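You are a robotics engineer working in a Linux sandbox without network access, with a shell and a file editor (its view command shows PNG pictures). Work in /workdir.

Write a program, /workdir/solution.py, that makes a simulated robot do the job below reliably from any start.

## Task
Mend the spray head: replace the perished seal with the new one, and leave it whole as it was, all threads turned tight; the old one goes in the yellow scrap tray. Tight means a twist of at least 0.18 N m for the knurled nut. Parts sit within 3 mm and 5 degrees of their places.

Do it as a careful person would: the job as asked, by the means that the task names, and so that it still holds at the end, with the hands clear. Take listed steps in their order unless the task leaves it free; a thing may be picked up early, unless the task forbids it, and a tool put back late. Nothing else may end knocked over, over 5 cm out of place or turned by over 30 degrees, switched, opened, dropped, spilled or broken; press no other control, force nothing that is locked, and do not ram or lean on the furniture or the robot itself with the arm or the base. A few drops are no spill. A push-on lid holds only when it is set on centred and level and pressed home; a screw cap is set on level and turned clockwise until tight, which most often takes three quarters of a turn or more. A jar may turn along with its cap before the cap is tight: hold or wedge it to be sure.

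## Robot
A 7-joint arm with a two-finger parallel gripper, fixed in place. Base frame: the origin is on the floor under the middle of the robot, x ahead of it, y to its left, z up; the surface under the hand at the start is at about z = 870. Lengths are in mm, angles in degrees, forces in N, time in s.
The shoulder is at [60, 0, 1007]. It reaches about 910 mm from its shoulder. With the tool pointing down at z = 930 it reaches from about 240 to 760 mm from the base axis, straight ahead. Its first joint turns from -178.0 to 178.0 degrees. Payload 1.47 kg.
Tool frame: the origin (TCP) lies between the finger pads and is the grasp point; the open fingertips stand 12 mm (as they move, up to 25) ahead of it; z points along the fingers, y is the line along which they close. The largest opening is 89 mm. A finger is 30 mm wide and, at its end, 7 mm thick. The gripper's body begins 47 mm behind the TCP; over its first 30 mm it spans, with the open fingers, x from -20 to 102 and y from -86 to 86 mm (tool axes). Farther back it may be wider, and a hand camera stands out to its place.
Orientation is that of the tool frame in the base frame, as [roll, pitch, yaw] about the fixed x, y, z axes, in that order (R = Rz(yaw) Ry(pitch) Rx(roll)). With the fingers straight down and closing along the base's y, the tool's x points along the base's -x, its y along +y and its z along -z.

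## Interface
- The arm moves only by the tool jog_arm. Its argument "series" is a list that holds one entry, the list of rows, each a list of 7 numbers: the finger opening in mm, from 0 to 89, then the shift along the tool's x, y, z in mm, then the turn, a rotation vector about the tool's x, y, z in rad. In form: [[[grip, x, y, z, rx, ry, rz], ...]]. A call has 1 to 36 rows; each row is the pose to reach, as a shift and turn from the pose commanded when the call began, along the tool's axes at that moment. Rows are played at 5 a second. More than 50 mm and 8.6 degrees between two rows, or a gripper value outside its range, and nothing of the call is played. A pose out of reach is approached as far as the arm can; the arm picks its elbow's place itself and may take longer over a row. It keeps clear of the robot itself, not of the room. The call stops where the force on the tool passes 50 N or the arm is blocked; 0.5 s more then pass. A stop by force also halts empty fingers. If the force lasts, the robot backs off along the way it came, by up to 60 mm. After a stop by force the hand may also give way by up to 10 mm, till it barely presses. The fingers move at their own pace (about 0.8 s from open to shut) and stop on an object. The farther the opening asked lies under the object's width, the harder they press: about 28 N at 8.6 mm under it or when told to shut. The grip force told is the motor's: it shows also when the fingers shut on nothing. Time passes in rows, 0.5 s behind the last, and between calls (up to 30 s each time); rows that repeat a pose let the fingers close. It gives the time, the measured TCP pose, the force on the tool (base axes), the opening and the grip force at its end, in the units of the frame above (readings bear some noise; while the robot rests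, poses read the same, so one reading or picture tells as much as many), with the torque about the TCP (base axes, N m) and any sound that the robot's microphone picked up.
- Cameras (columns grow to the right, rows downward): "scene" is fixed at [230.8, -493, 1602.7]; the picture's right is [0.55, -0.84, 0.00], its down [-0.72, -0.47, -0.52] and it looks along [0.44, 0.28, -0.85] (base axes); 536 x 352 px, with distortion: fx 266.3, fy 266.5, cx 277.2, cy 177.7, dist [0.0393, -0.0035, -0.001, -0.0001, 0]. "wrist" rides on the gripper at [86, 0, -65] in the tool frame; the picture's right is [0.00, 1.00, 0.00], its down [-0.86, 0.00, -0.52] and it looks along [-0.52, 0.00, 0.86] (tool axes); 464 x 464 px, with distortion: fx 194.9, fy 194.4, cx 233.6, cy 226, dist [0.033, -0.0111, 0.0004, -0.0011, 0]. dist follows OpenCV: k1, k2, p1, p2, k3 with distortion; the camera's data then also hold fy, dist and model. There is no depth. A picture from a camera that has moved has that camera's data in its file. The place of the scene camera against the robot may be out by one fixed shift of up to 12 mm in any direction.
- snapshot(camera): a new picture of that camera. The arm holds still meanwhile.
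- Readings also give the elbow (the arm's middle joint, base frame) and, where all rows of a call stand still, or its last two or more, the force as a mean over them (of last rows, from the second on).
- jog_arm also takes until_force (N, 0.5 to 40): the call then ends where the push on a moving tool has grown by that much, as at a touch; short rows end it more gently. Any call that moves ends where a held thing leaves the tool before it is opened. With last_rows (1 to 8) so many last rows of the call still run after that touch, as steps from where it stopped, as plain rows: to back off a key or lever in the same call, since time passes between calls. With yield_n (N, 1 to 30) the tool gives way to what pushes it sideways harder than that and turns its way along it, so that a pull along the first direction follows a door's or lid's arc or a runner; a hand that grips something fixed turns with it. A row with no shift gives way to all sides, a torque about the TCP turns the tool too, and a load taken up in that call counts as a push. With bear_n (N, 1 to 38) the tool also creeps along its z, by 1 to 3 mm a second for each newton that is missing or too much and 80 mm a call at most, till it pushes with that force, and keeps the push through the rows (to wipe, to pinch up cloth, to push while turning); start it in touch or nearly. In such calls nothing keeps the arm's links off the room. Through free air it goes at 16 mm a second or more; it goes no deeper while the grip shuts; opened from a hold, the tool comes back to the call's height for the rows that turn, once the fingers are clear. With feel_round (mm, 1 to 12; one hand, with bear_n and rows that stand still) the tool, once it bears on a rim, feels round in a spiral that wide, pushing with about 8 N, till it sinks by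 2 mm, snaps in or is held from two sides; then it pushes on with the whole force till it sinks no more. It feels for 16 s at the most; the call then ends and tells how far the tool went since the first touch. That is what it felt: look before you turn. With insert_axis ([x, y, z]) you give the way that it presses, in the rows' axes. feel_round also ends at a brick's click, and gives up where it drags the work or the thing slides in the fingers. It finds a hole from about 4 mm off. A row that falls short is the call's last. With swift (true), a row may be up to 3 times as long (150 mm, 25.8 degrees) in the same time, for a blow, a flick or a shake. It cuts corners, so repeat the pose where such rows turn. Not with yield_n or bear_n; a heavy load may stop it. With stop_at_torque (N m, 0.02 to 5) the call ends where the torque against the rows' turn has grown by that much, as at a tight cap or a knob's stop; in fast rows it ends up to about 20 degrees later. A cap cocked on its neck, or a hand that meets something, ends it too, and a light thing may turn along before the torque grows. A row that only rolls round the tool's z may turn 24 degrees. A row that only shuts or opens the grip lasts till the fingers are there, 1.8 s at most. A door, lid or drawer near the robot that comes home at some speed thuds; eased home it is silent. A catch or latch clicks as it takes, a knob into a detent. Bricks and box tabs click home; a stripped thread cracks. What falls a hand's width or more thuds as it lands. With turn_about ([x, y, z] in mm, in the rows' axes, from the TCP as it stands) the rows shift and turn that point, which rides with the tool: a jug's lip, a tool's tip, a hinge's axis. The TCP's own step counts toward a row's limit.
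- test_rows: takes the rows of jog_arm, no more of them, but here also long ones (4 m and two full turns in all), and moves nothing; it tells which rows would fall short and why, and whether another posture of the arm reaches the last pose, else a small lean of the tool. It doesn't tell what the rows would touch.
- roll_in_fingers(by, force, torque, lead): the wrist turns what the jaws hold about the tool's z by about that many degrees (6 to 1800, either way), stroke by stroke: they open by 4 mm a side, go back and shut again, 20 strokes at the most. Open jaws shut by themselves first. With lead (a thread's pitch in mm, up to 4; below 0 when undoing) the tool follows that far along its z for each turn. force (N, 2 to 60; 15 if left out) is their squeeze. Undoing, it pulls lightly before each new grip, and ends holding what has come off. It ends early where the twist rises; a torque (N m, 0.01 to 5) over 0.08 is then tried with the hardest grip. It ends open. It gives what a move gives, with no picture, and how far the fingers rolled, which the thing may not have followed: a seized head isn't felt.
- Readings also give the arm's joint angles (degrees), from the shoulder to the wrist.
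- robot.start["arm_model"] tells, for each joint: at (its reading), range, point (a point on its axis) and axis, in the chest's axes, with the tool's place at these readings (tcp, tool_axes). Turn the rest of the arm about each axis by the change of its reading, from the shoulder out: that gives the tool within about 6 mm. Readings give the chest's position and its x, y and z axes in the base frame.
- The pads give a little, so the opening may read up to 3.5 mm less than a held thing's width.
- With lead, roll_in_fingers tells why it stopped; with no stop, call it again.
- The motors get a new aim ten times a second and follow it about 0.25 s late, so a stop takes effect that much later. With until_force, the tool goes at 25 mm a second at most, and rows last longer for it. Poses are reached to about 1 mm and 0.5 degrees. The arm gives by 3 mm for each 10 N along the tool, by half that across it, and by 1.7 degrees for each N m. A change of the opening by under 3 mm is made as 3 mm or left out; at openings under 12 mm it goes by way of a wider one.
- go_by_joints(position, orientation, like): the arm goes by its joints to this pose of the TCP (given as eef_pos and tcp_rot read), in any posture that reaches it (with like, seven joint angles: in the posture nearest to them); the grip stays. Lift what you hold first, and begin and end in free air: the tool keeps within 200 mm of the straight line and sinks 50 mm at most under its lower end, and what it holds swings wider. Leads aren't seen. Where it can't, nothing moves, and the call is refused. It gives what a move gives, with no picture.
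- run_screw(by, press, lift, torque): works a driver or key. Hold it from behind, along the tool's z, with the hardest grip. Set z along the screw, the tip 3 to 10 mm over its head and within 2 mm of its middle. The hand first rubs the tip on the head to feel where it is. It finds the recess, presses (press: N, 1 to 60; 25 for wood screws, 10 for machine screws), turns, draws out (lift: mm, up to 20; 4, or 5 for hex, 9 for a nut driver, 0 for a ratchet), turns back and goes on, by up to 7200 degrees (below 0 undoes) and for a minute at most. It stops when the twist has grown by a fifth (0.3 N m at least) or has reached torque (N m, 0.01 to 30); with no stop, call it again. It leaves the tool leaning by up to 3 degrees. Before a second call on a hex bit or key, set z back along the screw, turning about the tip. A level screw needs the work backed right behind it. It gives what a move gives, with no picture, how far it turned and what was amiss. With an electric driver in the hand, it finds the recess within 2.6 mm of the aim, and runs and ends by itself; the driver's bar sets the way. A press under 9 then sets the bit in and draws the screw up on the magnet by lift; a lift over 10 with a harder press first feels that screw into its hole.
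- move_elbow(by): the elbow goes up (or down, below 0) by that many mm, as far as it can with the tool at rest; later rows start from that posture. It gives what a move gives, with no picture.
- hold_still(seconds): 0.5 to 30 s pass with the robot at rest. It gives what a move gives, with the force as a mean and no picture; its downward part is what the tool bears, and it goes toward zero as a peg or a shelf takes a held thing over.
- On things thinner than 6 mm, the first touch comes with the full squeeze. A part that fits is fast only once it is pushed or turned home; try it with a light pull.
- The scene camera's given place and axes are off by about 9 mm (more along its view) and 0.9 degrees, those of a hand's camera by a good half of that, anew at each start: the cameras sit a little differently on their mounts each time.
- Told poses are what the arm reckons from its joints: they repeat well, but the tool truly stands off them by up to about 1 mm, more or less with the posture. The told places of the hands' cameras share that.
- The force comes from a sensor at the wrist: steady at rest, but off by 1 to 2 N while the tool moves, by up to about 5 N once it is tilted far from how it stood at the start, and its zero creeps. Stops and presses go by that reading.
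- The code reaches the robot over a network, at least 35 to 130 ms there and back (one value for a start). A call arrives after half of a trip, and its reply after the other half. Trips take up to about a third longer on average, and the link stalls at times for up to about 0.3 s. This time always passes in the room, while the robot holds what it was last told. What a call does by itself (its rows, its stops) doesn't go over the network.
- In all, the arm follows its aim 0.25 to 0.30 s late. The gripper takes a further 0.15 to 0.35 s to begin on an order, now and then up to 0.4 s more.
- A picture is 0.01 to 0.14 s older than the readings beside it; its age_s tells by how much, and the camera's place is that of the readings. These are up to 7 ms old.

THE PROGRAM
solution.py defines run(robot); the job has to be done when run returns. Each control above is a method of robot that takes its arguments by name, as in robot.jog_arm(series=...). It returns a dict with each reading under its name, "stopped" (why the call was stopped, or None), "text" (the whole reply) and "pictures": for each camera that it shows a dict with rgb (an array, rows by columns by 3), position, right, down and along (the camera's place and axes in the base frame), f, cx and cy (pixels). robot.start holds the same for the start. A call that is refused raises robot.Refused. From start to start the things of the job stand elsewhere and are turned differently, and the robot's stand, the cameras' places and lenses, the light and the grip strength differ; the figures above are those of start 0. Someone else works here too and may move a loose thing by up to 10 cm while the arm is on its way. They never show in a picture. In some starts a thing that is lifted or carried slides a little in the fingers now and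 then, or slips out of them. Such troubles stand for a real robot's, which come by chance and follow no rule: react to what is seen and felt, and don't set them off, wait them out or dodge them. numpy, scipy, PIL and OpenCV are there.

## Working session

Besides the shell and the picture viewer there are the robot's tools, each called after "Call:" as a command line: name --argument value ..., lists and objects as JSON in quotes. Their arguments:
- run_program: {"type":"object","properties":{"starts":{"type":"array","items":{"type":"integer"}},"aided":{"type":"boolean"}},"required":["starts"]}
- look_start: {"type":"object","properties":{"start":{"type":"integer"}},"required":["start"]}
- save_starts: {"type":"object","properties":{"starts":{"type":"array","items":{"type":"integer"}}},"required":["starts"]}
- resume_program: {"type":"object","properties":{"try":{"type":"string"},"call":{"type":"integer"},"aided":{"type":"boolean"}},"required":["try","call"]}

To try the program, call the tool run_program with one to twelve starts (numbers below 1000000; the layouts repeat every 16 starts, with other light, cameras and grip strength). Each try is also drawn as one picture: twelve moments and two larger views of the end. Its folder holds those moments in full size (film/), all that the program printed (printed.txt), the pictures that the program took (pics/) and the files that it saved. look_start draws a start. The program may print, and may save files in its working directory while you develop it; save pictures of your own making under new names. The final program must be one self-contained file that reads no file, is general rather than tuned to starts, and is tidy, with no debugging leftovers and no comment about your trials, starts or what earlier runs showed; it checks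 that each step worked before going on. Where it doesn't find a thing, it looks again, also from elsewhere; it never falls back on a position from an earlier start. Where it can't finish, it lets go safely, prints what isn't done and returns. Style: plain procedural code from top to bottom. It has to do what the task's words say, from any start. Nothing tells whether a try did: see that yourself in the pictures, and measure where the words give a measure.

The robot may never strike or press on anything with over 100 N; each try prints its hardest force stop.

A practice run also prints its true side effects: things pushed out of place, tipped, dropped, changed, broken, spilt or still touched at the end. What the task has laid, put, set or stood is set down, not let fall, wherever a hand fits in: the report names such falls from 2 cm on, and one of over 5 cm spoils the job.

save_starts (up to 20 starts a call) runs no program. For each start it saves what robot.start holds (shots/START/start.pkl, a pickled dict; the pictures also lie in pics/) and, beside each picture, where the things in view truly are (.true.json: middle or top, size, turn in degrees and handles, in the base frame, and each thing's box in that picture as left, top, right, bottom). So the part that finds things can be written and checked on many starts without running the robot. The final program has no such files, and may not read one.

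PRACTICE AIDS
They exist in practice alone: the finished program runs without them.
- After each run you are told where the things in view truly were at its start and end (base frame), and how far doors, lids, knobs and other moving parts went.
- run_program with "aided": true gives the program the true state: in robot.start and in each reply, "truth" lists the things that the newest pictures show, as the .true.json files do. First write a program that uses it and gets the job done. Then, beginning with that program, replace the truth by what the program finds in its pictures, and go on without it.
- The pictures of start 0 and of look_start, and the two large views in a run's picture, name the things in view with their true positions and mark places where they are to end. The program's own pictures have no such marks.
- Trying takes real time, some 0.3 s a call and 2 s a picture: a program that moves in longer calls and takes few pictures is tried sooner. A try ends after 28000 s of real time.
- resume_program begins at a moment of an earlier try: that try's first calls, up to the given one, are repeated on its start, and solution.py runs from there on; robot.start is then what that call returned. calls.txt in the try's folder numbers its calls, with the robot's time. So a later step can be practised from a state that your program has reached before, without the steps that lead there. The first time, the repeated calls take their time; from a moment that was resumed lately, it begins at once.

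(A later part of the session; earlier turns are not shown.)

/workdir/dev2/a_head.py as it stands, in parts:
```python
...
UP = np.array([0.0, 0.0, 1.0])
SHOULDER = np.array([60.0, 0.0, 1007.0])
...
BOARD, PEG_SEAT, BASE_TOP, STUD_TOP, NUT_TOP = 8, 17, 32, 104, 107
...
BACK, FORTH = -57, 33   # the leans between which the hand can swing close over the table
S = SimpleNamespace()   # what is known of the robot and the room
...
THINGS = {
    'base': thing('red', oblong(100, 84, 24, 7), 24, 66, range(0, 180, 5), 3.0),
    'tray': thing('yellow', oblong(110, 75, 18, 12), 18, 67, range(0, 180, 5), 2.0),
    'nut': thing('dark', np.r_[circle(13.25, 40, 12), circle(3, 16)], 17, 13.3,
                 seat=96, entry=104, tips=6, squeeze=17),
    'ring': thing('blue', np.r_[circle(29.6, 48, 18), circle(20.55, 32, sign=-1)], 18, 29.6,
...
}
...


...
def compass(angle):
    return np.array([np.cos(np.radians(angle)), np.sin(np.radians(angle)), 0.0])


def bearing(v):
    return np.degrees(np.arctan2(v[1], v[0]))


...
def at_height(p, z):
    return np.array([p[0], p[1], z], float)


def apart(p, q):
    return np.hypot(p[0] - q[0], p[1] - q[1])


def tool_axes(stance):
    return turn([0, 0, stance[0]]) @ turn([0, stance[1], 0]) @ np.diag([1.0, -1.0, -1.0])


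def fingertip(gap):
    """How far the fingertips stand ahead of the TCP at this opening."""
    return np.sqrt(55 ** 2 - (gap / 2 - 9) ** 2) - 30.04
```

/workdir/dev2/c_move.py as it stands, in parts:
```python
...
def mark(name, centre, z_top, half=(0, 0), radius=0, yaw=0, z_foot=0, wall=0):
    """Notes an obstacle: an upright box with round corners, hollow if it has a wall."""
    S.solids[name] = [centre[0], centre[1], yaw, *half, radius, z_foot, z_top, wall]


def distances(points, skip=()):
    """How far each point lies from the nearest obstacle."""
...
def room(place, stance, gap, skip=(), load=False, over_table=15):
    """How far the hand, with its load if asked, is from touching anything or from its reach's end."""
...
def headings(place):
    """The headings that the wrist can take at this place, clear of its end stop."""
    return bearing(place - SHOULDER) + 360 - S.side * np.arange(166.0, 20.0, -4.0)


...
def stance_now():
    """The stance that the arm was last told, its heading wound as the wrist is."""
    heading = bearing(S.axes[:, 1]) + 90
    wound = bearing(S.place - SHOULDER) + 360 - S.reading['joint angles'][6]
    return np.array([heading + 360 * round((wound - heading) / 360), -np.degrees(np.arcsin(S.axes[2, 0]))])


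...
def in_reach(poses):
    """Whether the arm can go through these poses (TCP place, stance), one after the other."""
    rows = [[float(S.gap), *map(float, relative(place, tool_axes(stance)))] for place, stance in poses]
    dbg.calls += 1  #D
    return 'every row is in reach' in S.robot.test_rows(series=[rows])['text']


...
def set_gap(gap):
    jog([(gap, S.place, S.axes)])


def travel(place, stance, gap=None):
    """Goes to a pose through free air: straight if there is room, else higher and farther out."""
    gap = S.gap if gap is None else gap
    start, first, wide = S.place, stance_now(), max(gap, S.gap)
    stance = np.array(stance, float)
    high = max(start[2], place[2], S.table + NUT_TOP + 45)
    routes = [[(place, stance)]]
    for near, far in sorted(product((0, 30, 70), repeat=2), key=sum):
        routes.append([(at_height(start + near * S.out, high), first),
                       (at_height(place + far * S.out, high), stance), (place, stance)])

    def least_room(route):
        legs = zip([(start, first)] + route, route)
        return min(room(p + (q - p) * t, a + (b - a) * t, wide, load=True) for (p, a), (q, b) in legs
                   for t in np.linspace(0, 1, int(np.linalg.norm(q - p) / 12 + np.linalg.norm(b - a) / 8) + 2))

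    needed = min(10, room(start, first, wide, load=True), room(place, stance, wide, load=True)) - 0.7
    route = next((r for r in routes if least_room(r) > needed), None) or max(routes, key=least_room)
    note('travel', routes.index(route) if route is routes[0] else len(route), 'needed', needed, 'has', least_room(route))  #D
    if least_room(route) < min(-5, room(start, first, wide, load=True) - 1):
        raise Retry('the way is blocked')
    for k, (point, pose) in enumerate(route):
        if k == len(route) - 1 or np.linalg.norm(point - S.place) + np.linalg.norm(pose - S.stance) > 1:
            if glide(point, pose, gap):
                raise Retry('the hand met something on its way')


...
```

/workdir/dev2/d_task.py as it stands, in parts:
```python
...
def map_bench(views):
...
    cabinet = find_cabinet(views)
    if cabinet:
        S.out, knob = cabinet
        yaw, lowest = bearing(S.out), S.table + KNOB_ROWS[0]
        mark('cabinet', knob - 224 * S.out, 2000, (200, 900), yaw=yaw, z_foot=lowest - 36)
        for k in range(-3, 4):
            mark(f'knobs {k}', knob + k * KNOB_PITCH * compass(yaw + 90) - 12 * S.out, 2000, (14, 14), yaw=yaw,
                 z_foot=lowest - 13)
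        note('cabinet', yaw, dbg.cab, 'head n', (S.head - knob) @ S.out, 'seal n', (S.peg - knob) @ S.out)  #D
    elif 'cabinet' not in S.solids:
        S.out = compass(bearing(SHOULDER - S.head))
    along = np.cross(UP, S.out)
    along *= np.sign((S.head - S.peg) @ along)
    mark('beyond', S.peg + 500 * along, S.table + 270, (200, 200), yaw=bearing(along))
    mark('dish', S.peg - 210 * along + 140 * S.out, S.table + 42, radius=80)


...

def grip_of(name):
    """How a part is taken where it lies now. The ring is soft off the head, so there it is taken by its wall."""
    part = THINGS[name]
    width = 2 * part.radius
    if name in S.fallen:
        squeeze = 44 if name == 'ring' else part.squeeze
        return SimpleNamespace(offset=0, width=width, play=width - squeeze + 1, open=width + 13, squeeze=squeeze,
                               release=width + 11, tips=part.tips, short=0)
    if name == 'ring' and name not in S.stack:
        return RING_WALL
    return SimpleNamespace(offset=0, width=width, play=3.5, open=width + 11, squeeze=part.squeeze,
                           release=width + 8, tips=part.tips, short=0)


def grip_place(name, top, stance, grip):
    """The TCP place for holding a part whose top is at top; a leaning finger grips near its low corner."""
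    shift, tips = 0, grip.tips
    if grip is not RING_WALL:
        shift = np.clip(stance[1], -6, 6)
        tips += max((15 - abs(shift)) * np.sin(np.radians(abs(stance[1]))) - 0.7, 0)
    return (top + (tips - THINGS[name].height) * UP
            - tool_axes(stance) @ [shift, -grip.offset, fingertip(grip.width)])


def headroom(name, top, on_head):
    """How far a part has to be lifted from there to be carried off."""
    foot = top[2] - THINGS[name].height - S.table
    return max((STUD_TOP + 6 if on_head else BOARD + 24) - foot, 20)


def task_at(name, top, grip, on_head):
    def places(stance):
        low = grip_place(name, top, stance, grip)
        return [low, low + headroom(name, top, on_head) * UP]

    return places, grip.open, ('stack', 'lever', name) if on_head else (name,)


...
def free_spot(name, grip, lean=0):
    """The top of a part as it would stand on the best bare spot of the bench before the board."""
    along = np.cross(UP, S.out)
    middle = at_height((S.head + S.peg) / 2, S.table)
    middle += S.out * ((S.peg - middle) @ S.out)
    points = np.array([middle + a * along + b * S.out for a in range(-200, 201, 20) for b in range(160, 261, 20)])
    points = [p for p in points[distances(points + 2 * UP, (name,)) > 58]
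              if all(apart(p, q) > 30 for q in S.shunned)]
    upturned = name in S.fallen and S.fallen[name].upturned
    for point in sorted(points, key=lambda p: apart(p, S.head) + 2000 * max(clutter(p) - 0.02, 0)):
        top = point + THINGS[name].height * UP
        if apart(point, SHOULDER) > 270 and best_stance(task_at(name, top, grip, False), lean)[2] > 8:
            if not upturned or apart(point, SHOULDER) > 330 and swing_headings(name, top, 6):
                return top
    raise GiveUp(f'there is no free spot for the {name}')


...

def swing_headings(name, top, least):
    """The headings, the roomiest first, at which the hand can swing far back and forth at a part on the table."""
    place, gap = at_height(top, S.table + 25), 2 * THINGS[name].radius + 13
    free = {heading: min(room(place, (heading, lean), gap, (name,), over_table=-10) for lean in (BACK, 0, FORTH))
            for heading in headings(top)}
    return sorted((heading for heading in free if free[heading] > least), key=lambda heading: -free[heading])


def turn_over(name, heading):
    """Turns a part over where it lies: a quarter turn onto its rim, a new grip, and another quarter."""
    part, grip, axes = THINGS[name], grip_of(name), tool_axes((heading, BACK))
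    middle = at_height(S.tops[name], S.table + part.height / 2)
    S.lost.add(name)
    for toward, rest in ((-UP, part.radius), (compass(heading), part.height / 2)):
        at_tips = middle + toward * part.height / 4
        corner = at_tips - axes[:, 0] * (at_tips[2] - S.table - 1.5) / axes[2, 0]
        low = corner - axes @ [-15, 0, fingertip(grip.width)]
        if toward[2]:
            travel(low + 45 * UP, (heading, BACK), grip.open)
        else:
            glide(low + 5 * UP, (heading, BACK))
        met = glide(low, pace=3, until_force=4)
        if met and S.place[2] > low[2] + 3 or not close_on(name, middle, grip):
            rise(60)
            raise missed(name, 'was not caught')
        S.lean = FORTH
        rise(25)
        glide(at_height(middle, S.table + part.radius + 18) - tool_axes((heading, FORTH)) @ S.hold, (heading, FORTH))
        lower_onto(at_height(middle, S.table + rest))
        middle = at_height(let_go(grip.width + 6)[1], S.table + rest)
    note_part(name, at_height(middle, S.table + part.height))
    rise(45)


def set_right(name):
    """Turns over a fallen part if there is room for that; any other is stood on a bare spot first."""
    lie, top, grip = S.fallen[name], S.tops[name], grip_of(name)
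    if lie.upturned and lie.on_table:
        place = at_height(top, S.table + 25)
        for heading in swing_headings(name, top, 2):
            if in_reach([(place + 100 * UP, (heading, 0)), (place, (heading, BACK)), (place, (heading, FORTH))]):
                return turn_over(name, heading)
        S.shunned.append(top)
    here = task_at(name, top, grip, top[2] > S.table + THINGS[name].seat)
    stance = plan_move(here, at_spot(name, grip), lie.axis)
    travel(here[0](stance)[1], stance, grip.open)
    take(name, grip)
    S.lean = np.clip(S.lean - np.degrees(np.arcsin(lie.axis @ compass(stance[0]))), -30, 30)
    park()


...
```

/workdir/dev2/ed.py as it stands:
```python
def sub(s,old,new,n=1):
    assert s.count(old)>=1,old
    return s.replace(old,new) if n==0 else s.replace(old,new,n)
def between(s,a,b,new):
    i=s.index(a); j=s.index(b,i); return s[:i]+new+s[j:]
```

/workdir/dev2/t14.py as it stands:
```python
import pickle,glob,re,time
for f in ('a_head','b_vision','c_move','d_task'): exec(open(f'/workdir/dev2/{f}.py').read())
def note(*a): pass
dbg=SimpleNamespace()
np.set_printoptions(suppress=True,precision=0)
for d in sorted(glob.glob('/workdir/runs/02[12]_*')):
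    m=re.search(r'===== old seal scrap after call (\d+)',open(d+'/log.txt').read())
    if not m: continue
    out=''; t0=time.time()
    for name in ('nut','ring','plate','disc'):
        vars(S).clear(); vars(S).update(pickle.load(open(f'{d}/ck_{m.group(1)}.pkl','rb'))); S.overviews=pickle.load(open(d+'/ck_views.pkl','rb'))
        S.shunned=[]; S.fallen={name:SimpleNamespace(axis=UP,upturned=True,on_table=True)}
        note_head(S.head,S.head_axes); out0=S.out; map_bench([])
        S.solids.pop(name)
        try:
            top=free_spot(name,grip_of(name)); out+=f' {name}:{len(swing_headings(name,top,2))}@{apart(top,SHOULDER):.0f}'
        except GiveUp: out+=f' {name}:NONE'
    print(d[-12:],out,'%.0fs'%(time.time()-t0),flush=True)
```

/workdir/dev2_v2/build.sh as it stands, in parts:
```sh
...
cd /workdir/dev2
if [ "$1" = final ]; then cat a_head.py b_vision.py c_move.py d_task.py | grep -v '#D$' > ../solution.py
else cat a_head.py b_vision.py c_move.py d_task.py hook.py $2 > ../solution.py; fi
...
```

```bash
cd /workdir/dev2; python3 - <<'E'
exec(open('ed.py').read())
d=open('d_task.py').read()
d=sub(d,'''"""Notes the cabinet over the bench, and closes off what lies beyond the board's ends."""''','''"""Notes the cabinet over the bench and the board under the work, and closes off what lies beyond its ends."""''')
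d=sub(d,"    mark('beyond',","    mark('board', S.peg + 88 * along + 34 * S.out, S.table + BOARD, (210, 75), yaw=bearing(along))\n    mark('beyond',")
d=between(d,"def grip_of(","def headroom(",'''def grip_of(name):
    """How a part is taken where it lies now. The ring is soft off the head, so there it is taken by its wall."""
    part = THINGS[name]
    width = 2 * part.radius
    if name in S.fallen:
        squeeze = 44 if name == 'ring' else part.squeeze
        return SimpleNamespace(offset=0, width=width, play=width - squeeze + 1, open=width + 13, squeeze=squeeze,
                               release=width + 11, tips=part.tips, short=0, shifts=(-10, 10))
    if name == 'ring' and name not in S.stack:
        return RING_WALL
    return SimpleNamespace(offset=0, width=width, play=3.5, open=width + 11, squeeze=part.squeeze,
                           release=width + 8, tips=part.tips, short=0, shifts=())


def grip_place(name, top, stance, grip):
    """The TCP place for holding a part whose top is at top.

    A leaning finger grips near its low corner; in a tight spot the grip may be shifted along the pads.
    """
    height, slope = THINGS[name].height, np.sin(np.radians(stance[1]))
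    places = []
    for shift in (0 if grip is RING_WALL else np.clip(stance[1], -6, 6), *grip.shifts):
        tips = grip.tips + (grip is not RING_WALL) * max(15 * abs(slope) - shift * slope - 0.7, 0)
        if not places or tips < height - 3:
            places.append(top + (tips - height) * UP - tool_axes(stance) @ [shift, -grip.offset, fingertip(grip.width)])
    if len(places) == 1:
        return places[0]
    return max(places, key=lambda place: min(room(place, stance, grip.open, (name,)), 3))


''')
d=sub(d,"    return places, grip.open, ('stack', 'lever', name) if on_head else (name,)\n",
"    raised = top[2] - THINGS[name].height > S.table + BOARD - 2\n    return places, grip.open, (name,) + ('board',) * int(raised) + ('stack', 'lever') * on_head\n")
d=sub(d,"distances(points + 2 * UP, (name,))","distances(points + 2 * UP, (name, 'board'))")
d=sub(d,"if not upturned or apart(point, SHOULDER) > 330 and swing_headings(name, top, 6):","if not upturned or swing_heading(name, top, 5):")
d=between(d,"def swing_headings(","def turn_over(",'''def swing_heading(name, top, least):
    """The roomiest heading at which the hand can swing far back and forth at a part on the table, or None."""
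    place, gap = at_height(top, S.table + 25), 2 * THINGS[name].radius + 13
    free = {heading: min(room(place, (heading, lean), gap, (name,), over_table=-10) for lean in (BACK, 0, FORTH))
            for heading in headings(top)}
    for heading in sorted(free, key=free.get, reverse=True)[:10]:
        poses = [(place + 100 * UP, (heading, 0)), (place, (heading, BACK)), (place, (heading, FORTH))]
        if free[heading] > least and in_reach(poses):
            return heading
    return None


''')
d=between(d,"    if lie.upturned and lie.on_table:","    here = task_at(name, top, grip, top[2]",'''    if lie.upturned and lie.on_table:
        heading = swing_heading(name, top, 1)
        if heading is not None:
            return turn_over(name, heading)
        S.shunned.append(top)
''')
d=sub(d,"if not upturned or swing_heading(name, top, 5):","if not upturned or swing_heading(name, top, 4) is not None:")
d=sub(d,"grip, top[2] > S.table + THINGS[name].seat)","grip, bool(top[2] > S.table + THINGS[name].seat))")
open('d_task.py','w').write(d)
a=open('a_head.py').read()
a=sub(a,"RING_WALL = SimpleNamespace(offset=21.9, width=14.8, play=3, open=22, squeeze=9, release=19.5, tips=13.5, short=8.5)","RING_WALL = SimpleNamespace(offset=21.9, width=14.8, play=3, open=22, squeeze=9, release=19.5, tips=13.5,\n                            short=8.5, shifts=())")
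open('a_head.py','w').write(a)
c=open('c_move.py').read()
c=between(c,"def travel(","    for near, far in sorted",'''def travel(place, stance, gap=None):
    """Goes to a pose through free air: straight if there is room, else by a ramp, else higher and farther out."""
    gap = S.gap if gap is None else gap
    if gap < S.gap and room(place, stance, S.gap) < 10:
        set_gap(gap)
    start, first, wide = S.place, stance_now(), max(gap, S.gap)
    stance = np.array(stance, float)
    high = max(start[2], place[2], S.table + NUT_TOP + 45)
    routes = [[(place, stance)]]
    if apart(start, place) > 70:
        (lower, _), (upper, pose) = sorted(((start, first), (place, stance)), key=lambda end: end[0][2])
        routes.append([(upper + 70 * compass(bearing(lower - upper)), pose), (place, stance)])
''')
c=sub(c,"routes.index(route) if route is routes[0] else len(route)","len(route)")
open('c_move.py','w').write(c)
E
sed -i 's/len(swing_headings(name,top,2))/swing_heading(name,top,2)/' t14.py; grep -n "def travel" -A36 c_move.py; grep -n "INJECT\|=====" /workdir/runs/029_start{220,209,215,210}/log.txt | cut -c1-110
```

```text
187:def travel(place, stance, gap=None):
188-    """Goes to a pose through free air: straight if there is room, else by a ramp, else higher and farther out."""
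189-    gap = S.gap if gap is None else gap
190-    if gap < S.gap and room(place, stance, S.gap) < 10:
191-        set_gap(gap)
192-    start, first, wide = S.place, stance_now(), max(gap, S.gap)
193-    stance = np.array(stance, float)
194-    high = max(start[2], place[2], S.table + NUT_TOP + 45)
195-    routes = [[(place, stance)]]
196-    if apart(start, place) > 70:
197-        (lower, _), (upper, pose) = sorted(((start, first), (place, stance)), key=lambda end: end[0][2])
198-        routes.append([(upper + 70 * compass(bearing(lower - upper)), pose), (place, stance)])
199-    for near, far in sorted(product((0, 30, 70), repeat=2), key=sum):
200-        routes.append([(at_height(start + near * S.out, high), first),
201-                       (at_height(place + far * S.out, high), stance), (place, stance)])
202-
203-    def least_room(route):
204-        legs = zip([(start, first)] + route, route)
205-        return min(room(p + (q - p) * t, a + (b - a) * t, wide, load=True) for (p, a), (q, b) in legs
206-                   for t in np.linspace(0, 1, int(np.linalg.norm(q - p) / 12 + np.linalg.norm(b - a) / 8) + 2))
207-
208-    needed = min(10, room(start, first, wide, load=True), room(place, stance, wide, load=True)) - 0.7
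209-    route = next((r for r in routes if least_room(r) > needed), None) or max(routes, key=least_room)
210-    note('travel', len(route), 'needed', needed, 'has', least_room(route))  #D
211-    if least_room(route) < min(-5, room(start, first, wide, load=True) - 1):
212-        raise Retry('the way is blocked')
213-    for k, (point, pose) in enumerate(route):
214-        if k == len(route) - 1 or np.linalg.norm(point - S.place) + np.linalg.norm(pose - S.stance) > 1:
215-            if glide(point, pose, gap):
216-                raise Retry('the hand met something on its way')
217-
218-
219-def rise(height):
220-    glide(S.place + height * UP, pace=12)
221-
/workdir/runs/029_start220/log.txt:2:===== survey after call 0
/workdir/runs/029_start220/log.txt:33:===== calibrate after call 10
/workdir/runs/029_start220/log.txt:72:===== unscrew after call 26
/workdir/runs/029_start220/log.txt:122:===== nut park after call 72
/workdir/runs/029_start220/log.txt:134:INJECT nut [ 576.96  -42.62 1022.1 ]
/workdir/runs/029_start209/log.txt:2:===== survey after call 0
/workdir/runs/029_start209/log.txt:37:===== calibrate after call 13
/workdir/runs/029_start209/log.txt:75:===== unscrew after call 29
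/workdir/runs/029_start209/log.txt:125:===== nut park after call 75
/workdir/runs/029_start209/log.txt:146:===== ring park after call 88
/workdir/runs/029_start209/log.txt:168:===== plate park after call 103
/workdir/runs/029_start209/log.txt:181:INJECT plate [ 579.29  -34.58 1021.85]
/workdir/runs/029_start209/log.txt:229:===== disc park after call 135
/workdir/runs/029_start209/log.txt:250:===== old seal scrap after call 149
/workdir/runs/029_start209/log.txt:263:INJECT old seal [ 541.27 -241.99 1021.78]
/workdir/runs/029_start209/log.txt:327:===== new seal fit after call 196
/workdir/runs/029_start209/log.txt:338:INJECT new seal [ 584.63 -227.19 1021.76]
/workdir/runs/029_start215/log.txt:2:===== survey after call 0
/workdir/runs/029_start215/log.txt:37:===== calibrate after call 13
/workdir/runs/029_start215/log.txt:75:===== unscrew after call 29
/workdir/runs/029_start215/log.txt:125:===== nut park after call 75
/workdir/runs/029_start215/log.txt:146:===== ring park after call 88
/workdir/runs/029_start215/log.txt:168:===== plate park after call 103
/workdir/runs/029_start215/log.txt:190:===== disc park after call 118
/workdir/runs/029_start215/log.txt:205:INJECT disc [ 470.07 -220.91 1022.37]
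/workdir/runs/029_start215/log.txt:270:===== old seal scrap after call 157
/workdir/runs/029_start215/log.txt:294:===== new seal fit after call 172
/workdir/runs/029_start215/log.txt:322:===== disc fit after call 187
/workdir/runs/029_start210/log.txt:2:===== survey after call 0
/workdir/runs/029_start210/log.txt:34:===== calibrate after call 10
/workdir/runs/029_start210/log.txt:72:===== unscrew after call 26
/workdir/runs/029_start210/log.txt:122:===== nut park after call 72
/workdir/runs/029_start210/log.txt:144:===== ring park after call 86
/workdir/runs/029_start210/log.txt:166:===== plate park after call 101
/workdir/runs/029_start210/log.txt:179:INJECT plate [ 454.62   78.84 1021.25]
/workdir/runs/029_start210/log.txt:315:===== disc park after call 204
/workdir/runs/029_start210/log.txt:335:===== old seal scrap after call 217
/workdir/runs/029_start210/log.txt:361:===== new seal fit after call 234
/workdir/runs/029_start210/log.txt:391:===== disc fit after call 251
/workdir/runs/029_start210/log.txt:404:INJECT disc [ 428.87   44.73 1021.42]
```

```bash
cd /workdir; ls; ls dev2; cat dev2/build.sh; wc -l dev2/*.py
```

```text
__pycache__
dev
dev2
dev2_v1
dev2_v2
pics
runs
shots
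solution.py
start0
view
a_head.py
b_vision.py
build.sh
c_move.py
cal0.pkl
cal11.pkl
cal12.pkl
cal14.pkl
cal2.pkl
d_task.py
ed.py
fallen.py
hook.py
lg
off.py
slide.py
t1.py
t10.py
t11.py
t12.py
t13.py
t14.py
t15.py
t2.py
t3.py
t4.py
t5.py
t6.py
t7.py
t8.py
t9.py
vis0.py
x_drop.py
x_inject.py
x_post.py
x_probe.py
x_r1.py
x_r2.py
x_r3.py
x_reach.py
#!/bin/bash
cd /workdir/dev2
if [ "$1" = final ]; then cat a_head.py b_vision.py c_move.py d_task.py | grep -v '#D$' > ../solution.py
else cat a_head.py b_vision.py c_move.py d_task.py hook.py $2 > ../solution.py; fi
python3 -m py_compile ../solution.py && wc -l ../solution.py
   121 dev2/a_head.py
   239 dev2/b_vision.py
   221 dev2/c_move.py
   883 dev2/d_task.py
     5 dev2/ed.py
    29 dev2/fallen.py
    47 dev2/hook.py
    24 dev2/off.py
    15 dev2/slide.py
    30 dev2/t1.py
    12 dev2/t10.py
    11 dev2/t11.py
    19 dev2/t12.py
    22 dev2/t13.py
    18 dev2/t14.py
    12 dev2/t15.py
    35 dev2/t2.py
    35 dev2/t3.py
    17 dev2/t4.py
    14 dev2/t5.py
    15 dev2/t6.py
    27 dev2/t7.py
    26 dev2/t8.py
    11 dev2/t9.py
    63 dev2/vis0.py
    59 dev2/x_drop.py
    18 dev2/x_inject.py
    27 dev2/x_post.py
    35 dev2/x_probe.py
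    10 dev2/x_r1.py
    23 dev2/x_r2.py
    12 dev2/x_r3.py
    17 dev2/x_reach.py
  2152 total
```

```bash
cd /workdir/dev2; cat a_head.py b_vision.py
```

```text
"""Mend the spray head: strip it, change its seal, build it up again and tighten the nut.

Lengths are in mm, angles in degrees. A stance is (heading, lean): the compass direction in
which the hand camera stands out, and how far the hand leans over toward that side.
"""
from contextlib import suppress
from itertools import product
from types import SimpleNamespace

import cv2
import numpy as np
from numpy.lib.stride_tricks import sliding_window_view
from scipy.ndimage import gaussian_filter1d, map_coordinates
from scipy.optimize import least_squares
from scipy.spatial.transform import Rotation

UP = np.array([0.0, 0.0, 1.0])
SHOULDER = np.array([60.0, 0.0, 1007.0])

# Heights over the table.
BOARD, PEG_SEAT, BASE_TOP, STUD_TOP, NUT_TOP = 8, 17, 32, 104, 107
RING_OVER_BASE = 62
KNOB_ROWS, KNOB_PITCH = np.array([156, 240, 326, 410]), 180
THREAD = 6          # turns of the nut, at 1 mm each
TIGHT = 0.30        # N m
BACK, FORTH = -57, 33   # the leans between which the hand can swing close over the table

S = SimpleNamespace()   # what is known of the robot and the room


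class Retry(Exception):
    """A step went wrong in a way that another go can mend."""


class GiveUp(Exception):
    """The job cannot be finished."""


# ---------------------------------------------------------------- the things of the job

def circle(radius, count, depth=0.0, sign=1, at=(0.0, 0.0), z=0.0):
    """Points of a round edge: x, y, z from the thing's top, normal, and the depth of the wall that hangs from it.

    A depth below 0 marks an edge that shows only where its wall is turned away.
    """
    a = np.arange(count) * 2 * np.pi / count
    c, s = np.cos(a), np.sin(a)
    return np.c_[at[0] + radius * c, at[1] + radius * s, np.full(count, z), sign * c, sign * s, np.full(count, depth)]


def dots(count, pitch_radius, radius, points):
    return np.vstack([circle(radius, points, at=p[:2]) for p in circle(pitch_radius, count)])


def oblong(length, width, depth, corner):
    sides = ((length, width, 1, 0), (length, width, -1, 0), (width, length, 0, 1), (width, length, 0, -1))
    return np.array([[nx * a / 2 - ny * t, ny * a / 2 + nx * t, 0, nx, ny, depth] for a, b, nx, ny in sides
                     for t in np.linspace(corner - b / 2, b / 2 - corner, 20)])


def thing(colour, edges, height, radius, yaws=(0,), rounding=0.0, **more):
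    """What a thing looks like. One of the colour 'level' may be lighter or darker than its ground."""
    return SimpleNamespace(colour=colour, edges=edges, height=height, radius=radius, yaws=yaws,
                           rounding=rounding, **more)


# seat: height of the part's foot on the head; entry: that height where it begins to slide on;
# tips: height of the fingertips over its foot; squeeze: opening asked for to hold it.
SEAL = np.r_[circle(17, 40, 8), circle(8.9, 24, -1, sign=-1)]
THINGS = {
    'base': thing('red', oblong(100, 84, 24, 7), 24, 66, range(0, 180, 5), 3.0),
    'tray': thing('yellow', oblong(110, 75, 18, 12), 18, 67, range(0, 180, 5), 2.0),
    'nut': thing('dark', np.r_[circle(13.25, 40, 12), circle(3, 16)], 17, 13.3,
                 seat=96, entry=104, tips=6, squeeze=17),
    'ring': thing('blue', np.r_[circle(29.6, 48, 18), circle(20.55, 32, sign=-1)], 18, 29.6,
                  seat=76, entry=90, tips=7, squeeze=56),
    'plate': thing('dark', np.r_[dots(18, 17.45, 1.1, 4), circle(3.6, 10)], 20, 24.5, range(0, 20, 4),
                   seat=70, entry=86, tips=6, squeeze=40),
    'disc': thing('dark', np.r_[dots(8, 12.08, 3.2, 8), circle(3.4, 8)], 8, 19.5, range(0, 45, 5),
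                  seat=78, entry=104, tips=1.5, squeeze=31),
    'old seal': thing('brown', SEAL, 8, 17, seat=70, entry=78, tips=1.5, squeeze=31),
    'new seal': thing('green', SEAL, 8, 17, seat=70, entry=78, tips=1.5, squeeze=31),
    'upturned nut': thing('dark', np.r_[circle(13.25, 40, 12, z=-5), circle(3, 16)], 17, 13.3),
    'upturned ring': thing('blue', np.r_[circle(29.6, 48, 18), circle(25, 32, sign=-1)], 18, 29.6),
    'upturned plate': thing('level', np.r_[circle(24.5, 36), circle(20.5, 32), circle(3.6, 12, z=-17)], 20, 24.5),
    'upturned disc': thing('level', np.r_[circle(19.5, 40), circle(3.4, 16)], 8, 19.5),
}
RING_WALL = SimpleNamespace(offset=21.9, width=14.8, play=3, open=22, squeeze=9, release=19.5, tips=13.5,
                            short=8.5, shifts=())


# ---------------------------------------------------------------- geometry

def compass(angle):
    return np.array([np.cos(np.radians(angle)), np.sin(np.radians(angle)), 0.0])


def bearing(v):
    return np.degrees(np.arctan2(v[1], v[0]))


def turn(vector):
    return Rotation.from_rotvec(vector, degrees=True).as_matrix()


def at_height(p, z):
    return np.array([p[0], p[1], z], float)


def apart(p, q):
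    return np.hypot(p[0] - q[0], p[1] - q[1])


def tool_axes(stance):
    return turn([0, 0, stance[0]]) @ turn([0, stance[1], 0]) @ np.diag([1.0, -1.0, -1.0])


def fingertip(gap):
    """How far the fingertips stand ahead of the TCP at this opening."""
    return np.sqrt(55 ** 2 - (gap / 2 - 9) ** 2) - 30.04


# ---------------------------------------------------------------- seeing

def look():
    """Takes a picture with the hand camera and sorts it into colour maps."""
    picture = S.robot.snapshot(camera='wrist')['pictures']['wrist']
    keep(picture)  #D
    rgb = np.asarray(picture['rgb'], np.float32)
    pixels = rgb.reshape(-1, 3)
    bright = pixels.max(1)
    grey = pixels[(bright > 40) & (bright < 235) & (pixels.min(1) > 0.65 * bright)]
    if len(grey):
        rgb = rgb / np.median(grey / grey.mean(1, keepdims=True), 0)
    r, g, b = cv2.split(cv2.GaussianBlur(rgb, (0, 0), 0.6))
    level = np.maximum(np.maximum(r, g), b) + 20
    maps = {'red': r - np.maximum(g, b), 'green': g - np.maximum(r, b), 'blue': b - np.maximum(r, g),
            'yellow': np.minimum(r, g) - b, 'dark': -level,
            'brown': 200 * (r - np.maximum(g, b)) / level, 'level': level}
    view = SimpleNamespace(
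        maps=maps, eye=np.array(picture['position'], float), dist=np.array(picture['dist'], float),
        axes=np.c_[picture['right'], picture['down'], picture['along']],
        lens=np.array([[picture['f'], 0, picture['cx']], [0, picture['fy'], picture['cy']], [0, 0, 1]]))
    view.rgb = picture['rgb']  #D
    maps['open'] = open_sight(view)
    return view


def camera(view, mount=None):
    """Place and axes of the camera, corrected by how it truly sits on its mount."""
    mount = S.mount if mount is None else mount
    return view.eye + view.axes @ mount[:3], view.axes @ turn(mount[3:])


def project(view, points, mount=None):
    eye, axes = camera(view, mount)
    q = (points - eye) @ axes
    x, y = np.moveaxis(q[..., :2] / np.maximum(q[..., 2:], 1), -1, 0)
    r2 = np.minimum(x * x + y * y, 3.5)
    k1, k2, p1, p2, k3 = view.dist
    s = 1 + r2 * (k1 + r2 * (k2 + r2 * k3))
    bent = np.stack([x * s + 2 * p1 * x * y + p2 * (r2 + 2 * x * x),
                     y * s + 2 * p2 * x * y + p1 * (r2 + 2 * y * y)], -1)
    return bent * np.diag(view.lens)[:2] + view.lens[:2, 2]


def sight_line(view, pixel):
    eye, axes = camera(view)
    ray = axes @ np.r_[cv2.undistortPoints(np.array([[pixel]], float), view.lens, view.dist).ravel(), 1]
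    return eye, ray / np.linalg.norm(ray)


def sample(view, name, pixels):
    mode = 'constant' if name == 'open' else 'nearest'
    return map_coordinates(view.maps[name], [pixels[..., 1], pixels[..., 0]], order=1, mode=mode)


def open_sight(view):
    """1 where the picture shows the room, 0 where it shows the hand itself."""
    place, axes = measured()
    y, z = S.reading['finger_gap'] / 2, fingertip(S.reading['finger_gap'])
    links = ((15, [(y - 0.5, z), (y + 8, z), (y - 0.5, z - 14), (y + 8, z - 14)]),
             (15, [(y - 0.5, z - 13), (y + 14, z - 13), (y - 0.5, z - 45), (y + 14, z - 45)]),
             (16, [(y, z - 42), (y + 21, z - 42), (17, -55), (y + 42, -55)]))
    mask = np.zeros(view.maps['level'].shape, np.float32)
    mask[3:int(0.8 * len(mask)), 3:-3] = 1
    for side, (half, corners) in product((1, -1), links):
        points = np.array([[x, side * a, b] for x in (-half, half) for a, b in corners])
        cv2.fillConvexPoly(mask, cv2.convexHull(project(view, place + points @ axes.T).astype(np.int32)), 0)
    return mask if S.calibrated else cv2.erode(mask, np.ones((25, 25), np.uint8))


def outline(view, name, top, axes):
    """The edges of a thing that this view would show: points and tangents in the base frame."""
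    shape = THINGS[name]
    points, normals, depths = shape.edges[:, :3].copy(), shape.edges[:, 3:] * [1, 1, 0], shape.edges[:, 5]
    eye = (camera(view)[0] - top) @ axes
    facing = ((eye - points) * normals).sum(1) > 0
    points[:, 2] -= facing * depths
    tangents = np.cross(UP, normals)
    graze = np.cross(tangents, eye - points)
    graze /= np.linalg.norm(graze, axis=1, keepdims=True)
    points += shape.rounding * (graze - normals + np.where(facing, 1, -1)[:, None] * UP)
    sharp = ~(facing & (depths < 0))
    return top + points[sharp] @ axes.T, tangents[sharp] @ axes.T


def plan(view, name, centre, half, step=1.0):
    """A colour map as seen from straight above, on the level square about centre."""
    x, y = np.meshgrid(np.arange(-half, half + 1) * step, np.arange(-half, half + 1) * step)
    return sample(view, name, project(view, centre + np.stack([x, y, 0 * x], -1)))


def edge_field(view, colour, centre, half):
    """In plan, which way a colour grows: arrows that are about 1 long at a clear edge."""
    blur = 0.6 if colour in ('dark', 'level') else 1.2
    gy, gx = np.gradient(cv2.GaussianBlur(plan(view, colour, centre, half), (0, 0), blur))
    weight = plan(view, 'open', centre, half) / (np.hypot(gx, gy) + 0.025 * plan(view, 'level', centre, half))
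    return gx * weight, gy * weight


def matches(views, name, near, reach, poses):
    """Yields a thing's best match (score, top, axes) for each pose in each cell within reach of near."""
    shape = THINGS[name]
    half = int(reach + shape.radius + 60)
    fields = [(view, camera(view)[0], *edge_field(view, shape.colour, near, half)) for view in views]
    cell = min(int(reach), 20)
    cells = np.arange(-int((reach - 1) // (2 * cell)), int((reach - 1) // (2 * cell)) + 1) * 2 * cell
    for dx, dy, axes in product(cells, cells, poses):
        centre, score = near + [dx, dy, 0], 0
        for view, eye, gx, gy in fields:
            points, tangents = outline(view, name, centre, axes)
            spots = (eye + (points - eye) * (near[2] - eye[2]) / (points[:, 2:] - eye[2]) - near)[:, :2]
            i, j = np.clip(np.rint(spots).astype(int) + half - cell, 0, 2 * (half - cell)).T
            x, y = (sliding_window_view(g, (2 * cell + 1, 2 * cell + 1))[j, i] for g in (gx, gy))
            tx, ty = tangents.T[:2, :, None, None].astype(np.float32)
            fits = tx * y - ty * x
            if shape.colour == 'level':
                fits = abs(fits) - abs(tx * x + ty * y)
            score = score + fits.mean(0) / len(views)
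        j, i = np.unravel_index(score.argmax(), score.shape)
        yield score[j, i], centre + [i - cell, j - cell, 0], axes


def match(view, name, near, reach, yaws=None):
    """The best level match of a thing's edges within reach of near: score, top, axes."""
    poses = [turn([0, 0, yaw]) for yaw in (THINGS[name].yaws if yaws is None else yaws)]
    return max(matches([view], name, near, reach, poses), key=lambda found: found[0])


def find_edges(view, name, top, axes, reach, over=0):
    """Pairs a thing's expected edge points with the sharpest edge within reach pixels across them.

    The thing stands over top by over; the points are given from top, in its axes.
    """
    points, tangents = outline(view, name, top + over * axes[:, 2], axes)
    pixels = project(view, points)
    along = project(view, points + tangents) - pixels
    across = np.c_[-along[:, 1], along[:, 0]] / np.linalg.norm(along, axis=1, keepdims=True)
    steps = np.arange(-reach - 1, reach + 1.01, 0.25)
    profile = sample(view, THINGS[name].colour, pixels[:, None] + steps[:, None] * across[:, None])
    fall = -4 * gaussian_filter1d(profile, 2.0, axis=1, order=1, mode='nearest')
    if THINGS[name].colour == 'level':
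        fall = abs(fall)
    k = fall[:, 3:-3].argmax(1) + 3
    before, peak, after = (fall[np.arange(len(k)), k + d] for d in (-1, 0, 1))
    shift = steps[k] + 0.125 * (before - after) / np.minimum(before - 2 * peak + after, -1e-6)
    shown = sample(view, 'open', pixels) > 0.99
    found = shown & (peak > np.maximum(before, after)) & (peak > 0.025 * sample(view, 'level', pixels))
    return SimpleNamespace(view=view, name=name, over=over, points=(points[found] - top) @ axes,
                           across=across[found], pixels=(pixels + shift[:, None] * across)[found],
                           agree=(found & (abs(shift) < 0.8)).sum() / max(shown.sum(), len(shown) / 2))


def solve(edges, top, axes, rise=0.0, tilt=0.0, mount=False):
    """The pose that fits the found edges best; with mount, the camera's seat on the hand is fitted along.

    rise and tilt tell by about how much the height and the lean may differ from those given.
    """
    spread = np.r_[50, 50, rise, tilt, tilt, 20, np.array([6, 6, 6, 0.6, 0.6, 0.6]) * mount]
    free = spread > 0

    def unpack(values):
        change = np.zeros(12)
        change[free] = values
        return top + change[:3], turn(change[3:6]) @ axes, S.mount + change[6:]

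    def misfit(values):
        place, turned, seat = unpack(values)
        errors = [((project(e.view, place + e.points @ turned.T, seat) - e.pixels) * e.across).sum(1) for e in edges]
        return np.r_[0.4 * np.arcsinh(np.concatenate(errors) / 0.4),
                     0.6 * (values + np.r_[np.zeros(6), S.mount][free]) / spread[free]]

    top, axes, S.mount = unpack(least_squares(misfit, np.zeros(free.sum()), max_nfev=40, ftol=1e-4).x)
    return top, axes


def refine(view, name, top, axes, rise=0.0, tilt=0.0, reaches=(4, 2.5, 1.5, 1.5)):
    """Fits a thing to its edges in the view: top, axes and the share of its edges that agree."""
    for reach in reaches:
        top, axes = solve([find_edges(view, name, top, axes, reach)], top, axes, rise, tilt)
    return top, axes, find_edges(view, name, top, axes, 1.5).agree


def colour_patches(view, colour, z):
    """Where the larger patches of a colour would lie if they were at height z."""
    mask = (view.maps[colour] > 0.25 * view.maps['level']) & (view.maps['open'] > 0)
    count, _, stats, centres = cv2.connectedComponentsWithStats(mask.astype(np.uint8))
    places = []
    for i in sorted(range(1, count), key=lambda k: -stats[k, 4])[:6]:
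        eye, ray = sight_line(view, centres[i])
        if stats[i, 4] > 25 and ray[2] < -0.2:
            places.append(eye + ray * (z - eye[2]) / ray[2])
    return places


def dark_discs(view):
    """Sight lines to round dark spots on a light ground, with their angular radius."""
    grey = view.maps['level'] - 20
    ground = cv2.morphologyEx(grey, cv2.MORPH_CLOSE, np.ones((41, 41), np.uint8))
    depth = cv2.distanceTransform(cv2.resize(((grey < 0.42 * ground) & (ground > 50)).astype(np.uint8), None,
                                             fx=2, fy=2), cv2.DIST_L2, 5) / 2
    count, labels = cv2.connectedComponents((depth > 2.2).astype(np.uint8))
    discs = []
    for i in range(1, count):
        rows, columns = np.nonzero(labels == i)
        inner = depth[rows, columns]
        core = inner > 0.75 * inner.max()
        pixel = np.array([columns[core].mean(), rows[core].mean()]) / 2 - 0.25
        if len(rows) < 36 * inner.max() ** 2 and sample(view, 'open', pixel[None])[0] > 0.99:
            eye, ray = sight_line(view, pixel)
            discs.append((eye, ray, inner.max() / view.lens[0, 0] * (ray @ camera(view)[1][:, 2])))
    return discs


def find_cabinet(views):
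    """The wall cabinet, as the upright plane on which the dark discs form its grid of knobs.

    Returns the direction in which it faces and the foot of one column of knobs, or None.
    """
    discs = [disc for view in views for disc in dark_discs(view)]
    if len(discs) < 8:
        return None
    eyes, rays, sizes = map(np.array, zip(*discs))
    depths = np.arange(-60.0, 260.0, 2.0)
    best = (12, None)
    for angle in bearing(SHOULDER - S.head) + np.arange(-75, 76):
        out, along = compass(angle), compass(angle + 90)
        ranges = ((S.head - eyes) @ out - depths[:, None]) / np.minimum(rays @ out, -0.01)
        points = eyes - S.head + ranges[..., None] * rays
        weights = np.exp(-(abs(points[..., 2:] - KNOB_ROWS).min(-1) / 12) ** 2) * (abs(ranges * sizes - 12) < 4)
        phase = np.angle((weights * np.exp(2j * np.pi * (points @ along) / KNOB_PITCH)).sum(1))
        column = phase * KNOB_PITCH / (2 * np.pi)
        aside = (points @ along - column[:, None] + KNOB_PITCH / 2) % KNOB_PITCH - KNOB_PITCH / 2
        scores = (weights * np.exp(-(aside / 12) ** 2)).sum(1)
        k = scores.argmax()
        if scores[k] > best[0]:
            best = (scores[k], (out, S.head - depths[k] * out + column[k] * along))
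    dbg.cab = best[0]  #D
    return best[1]
```

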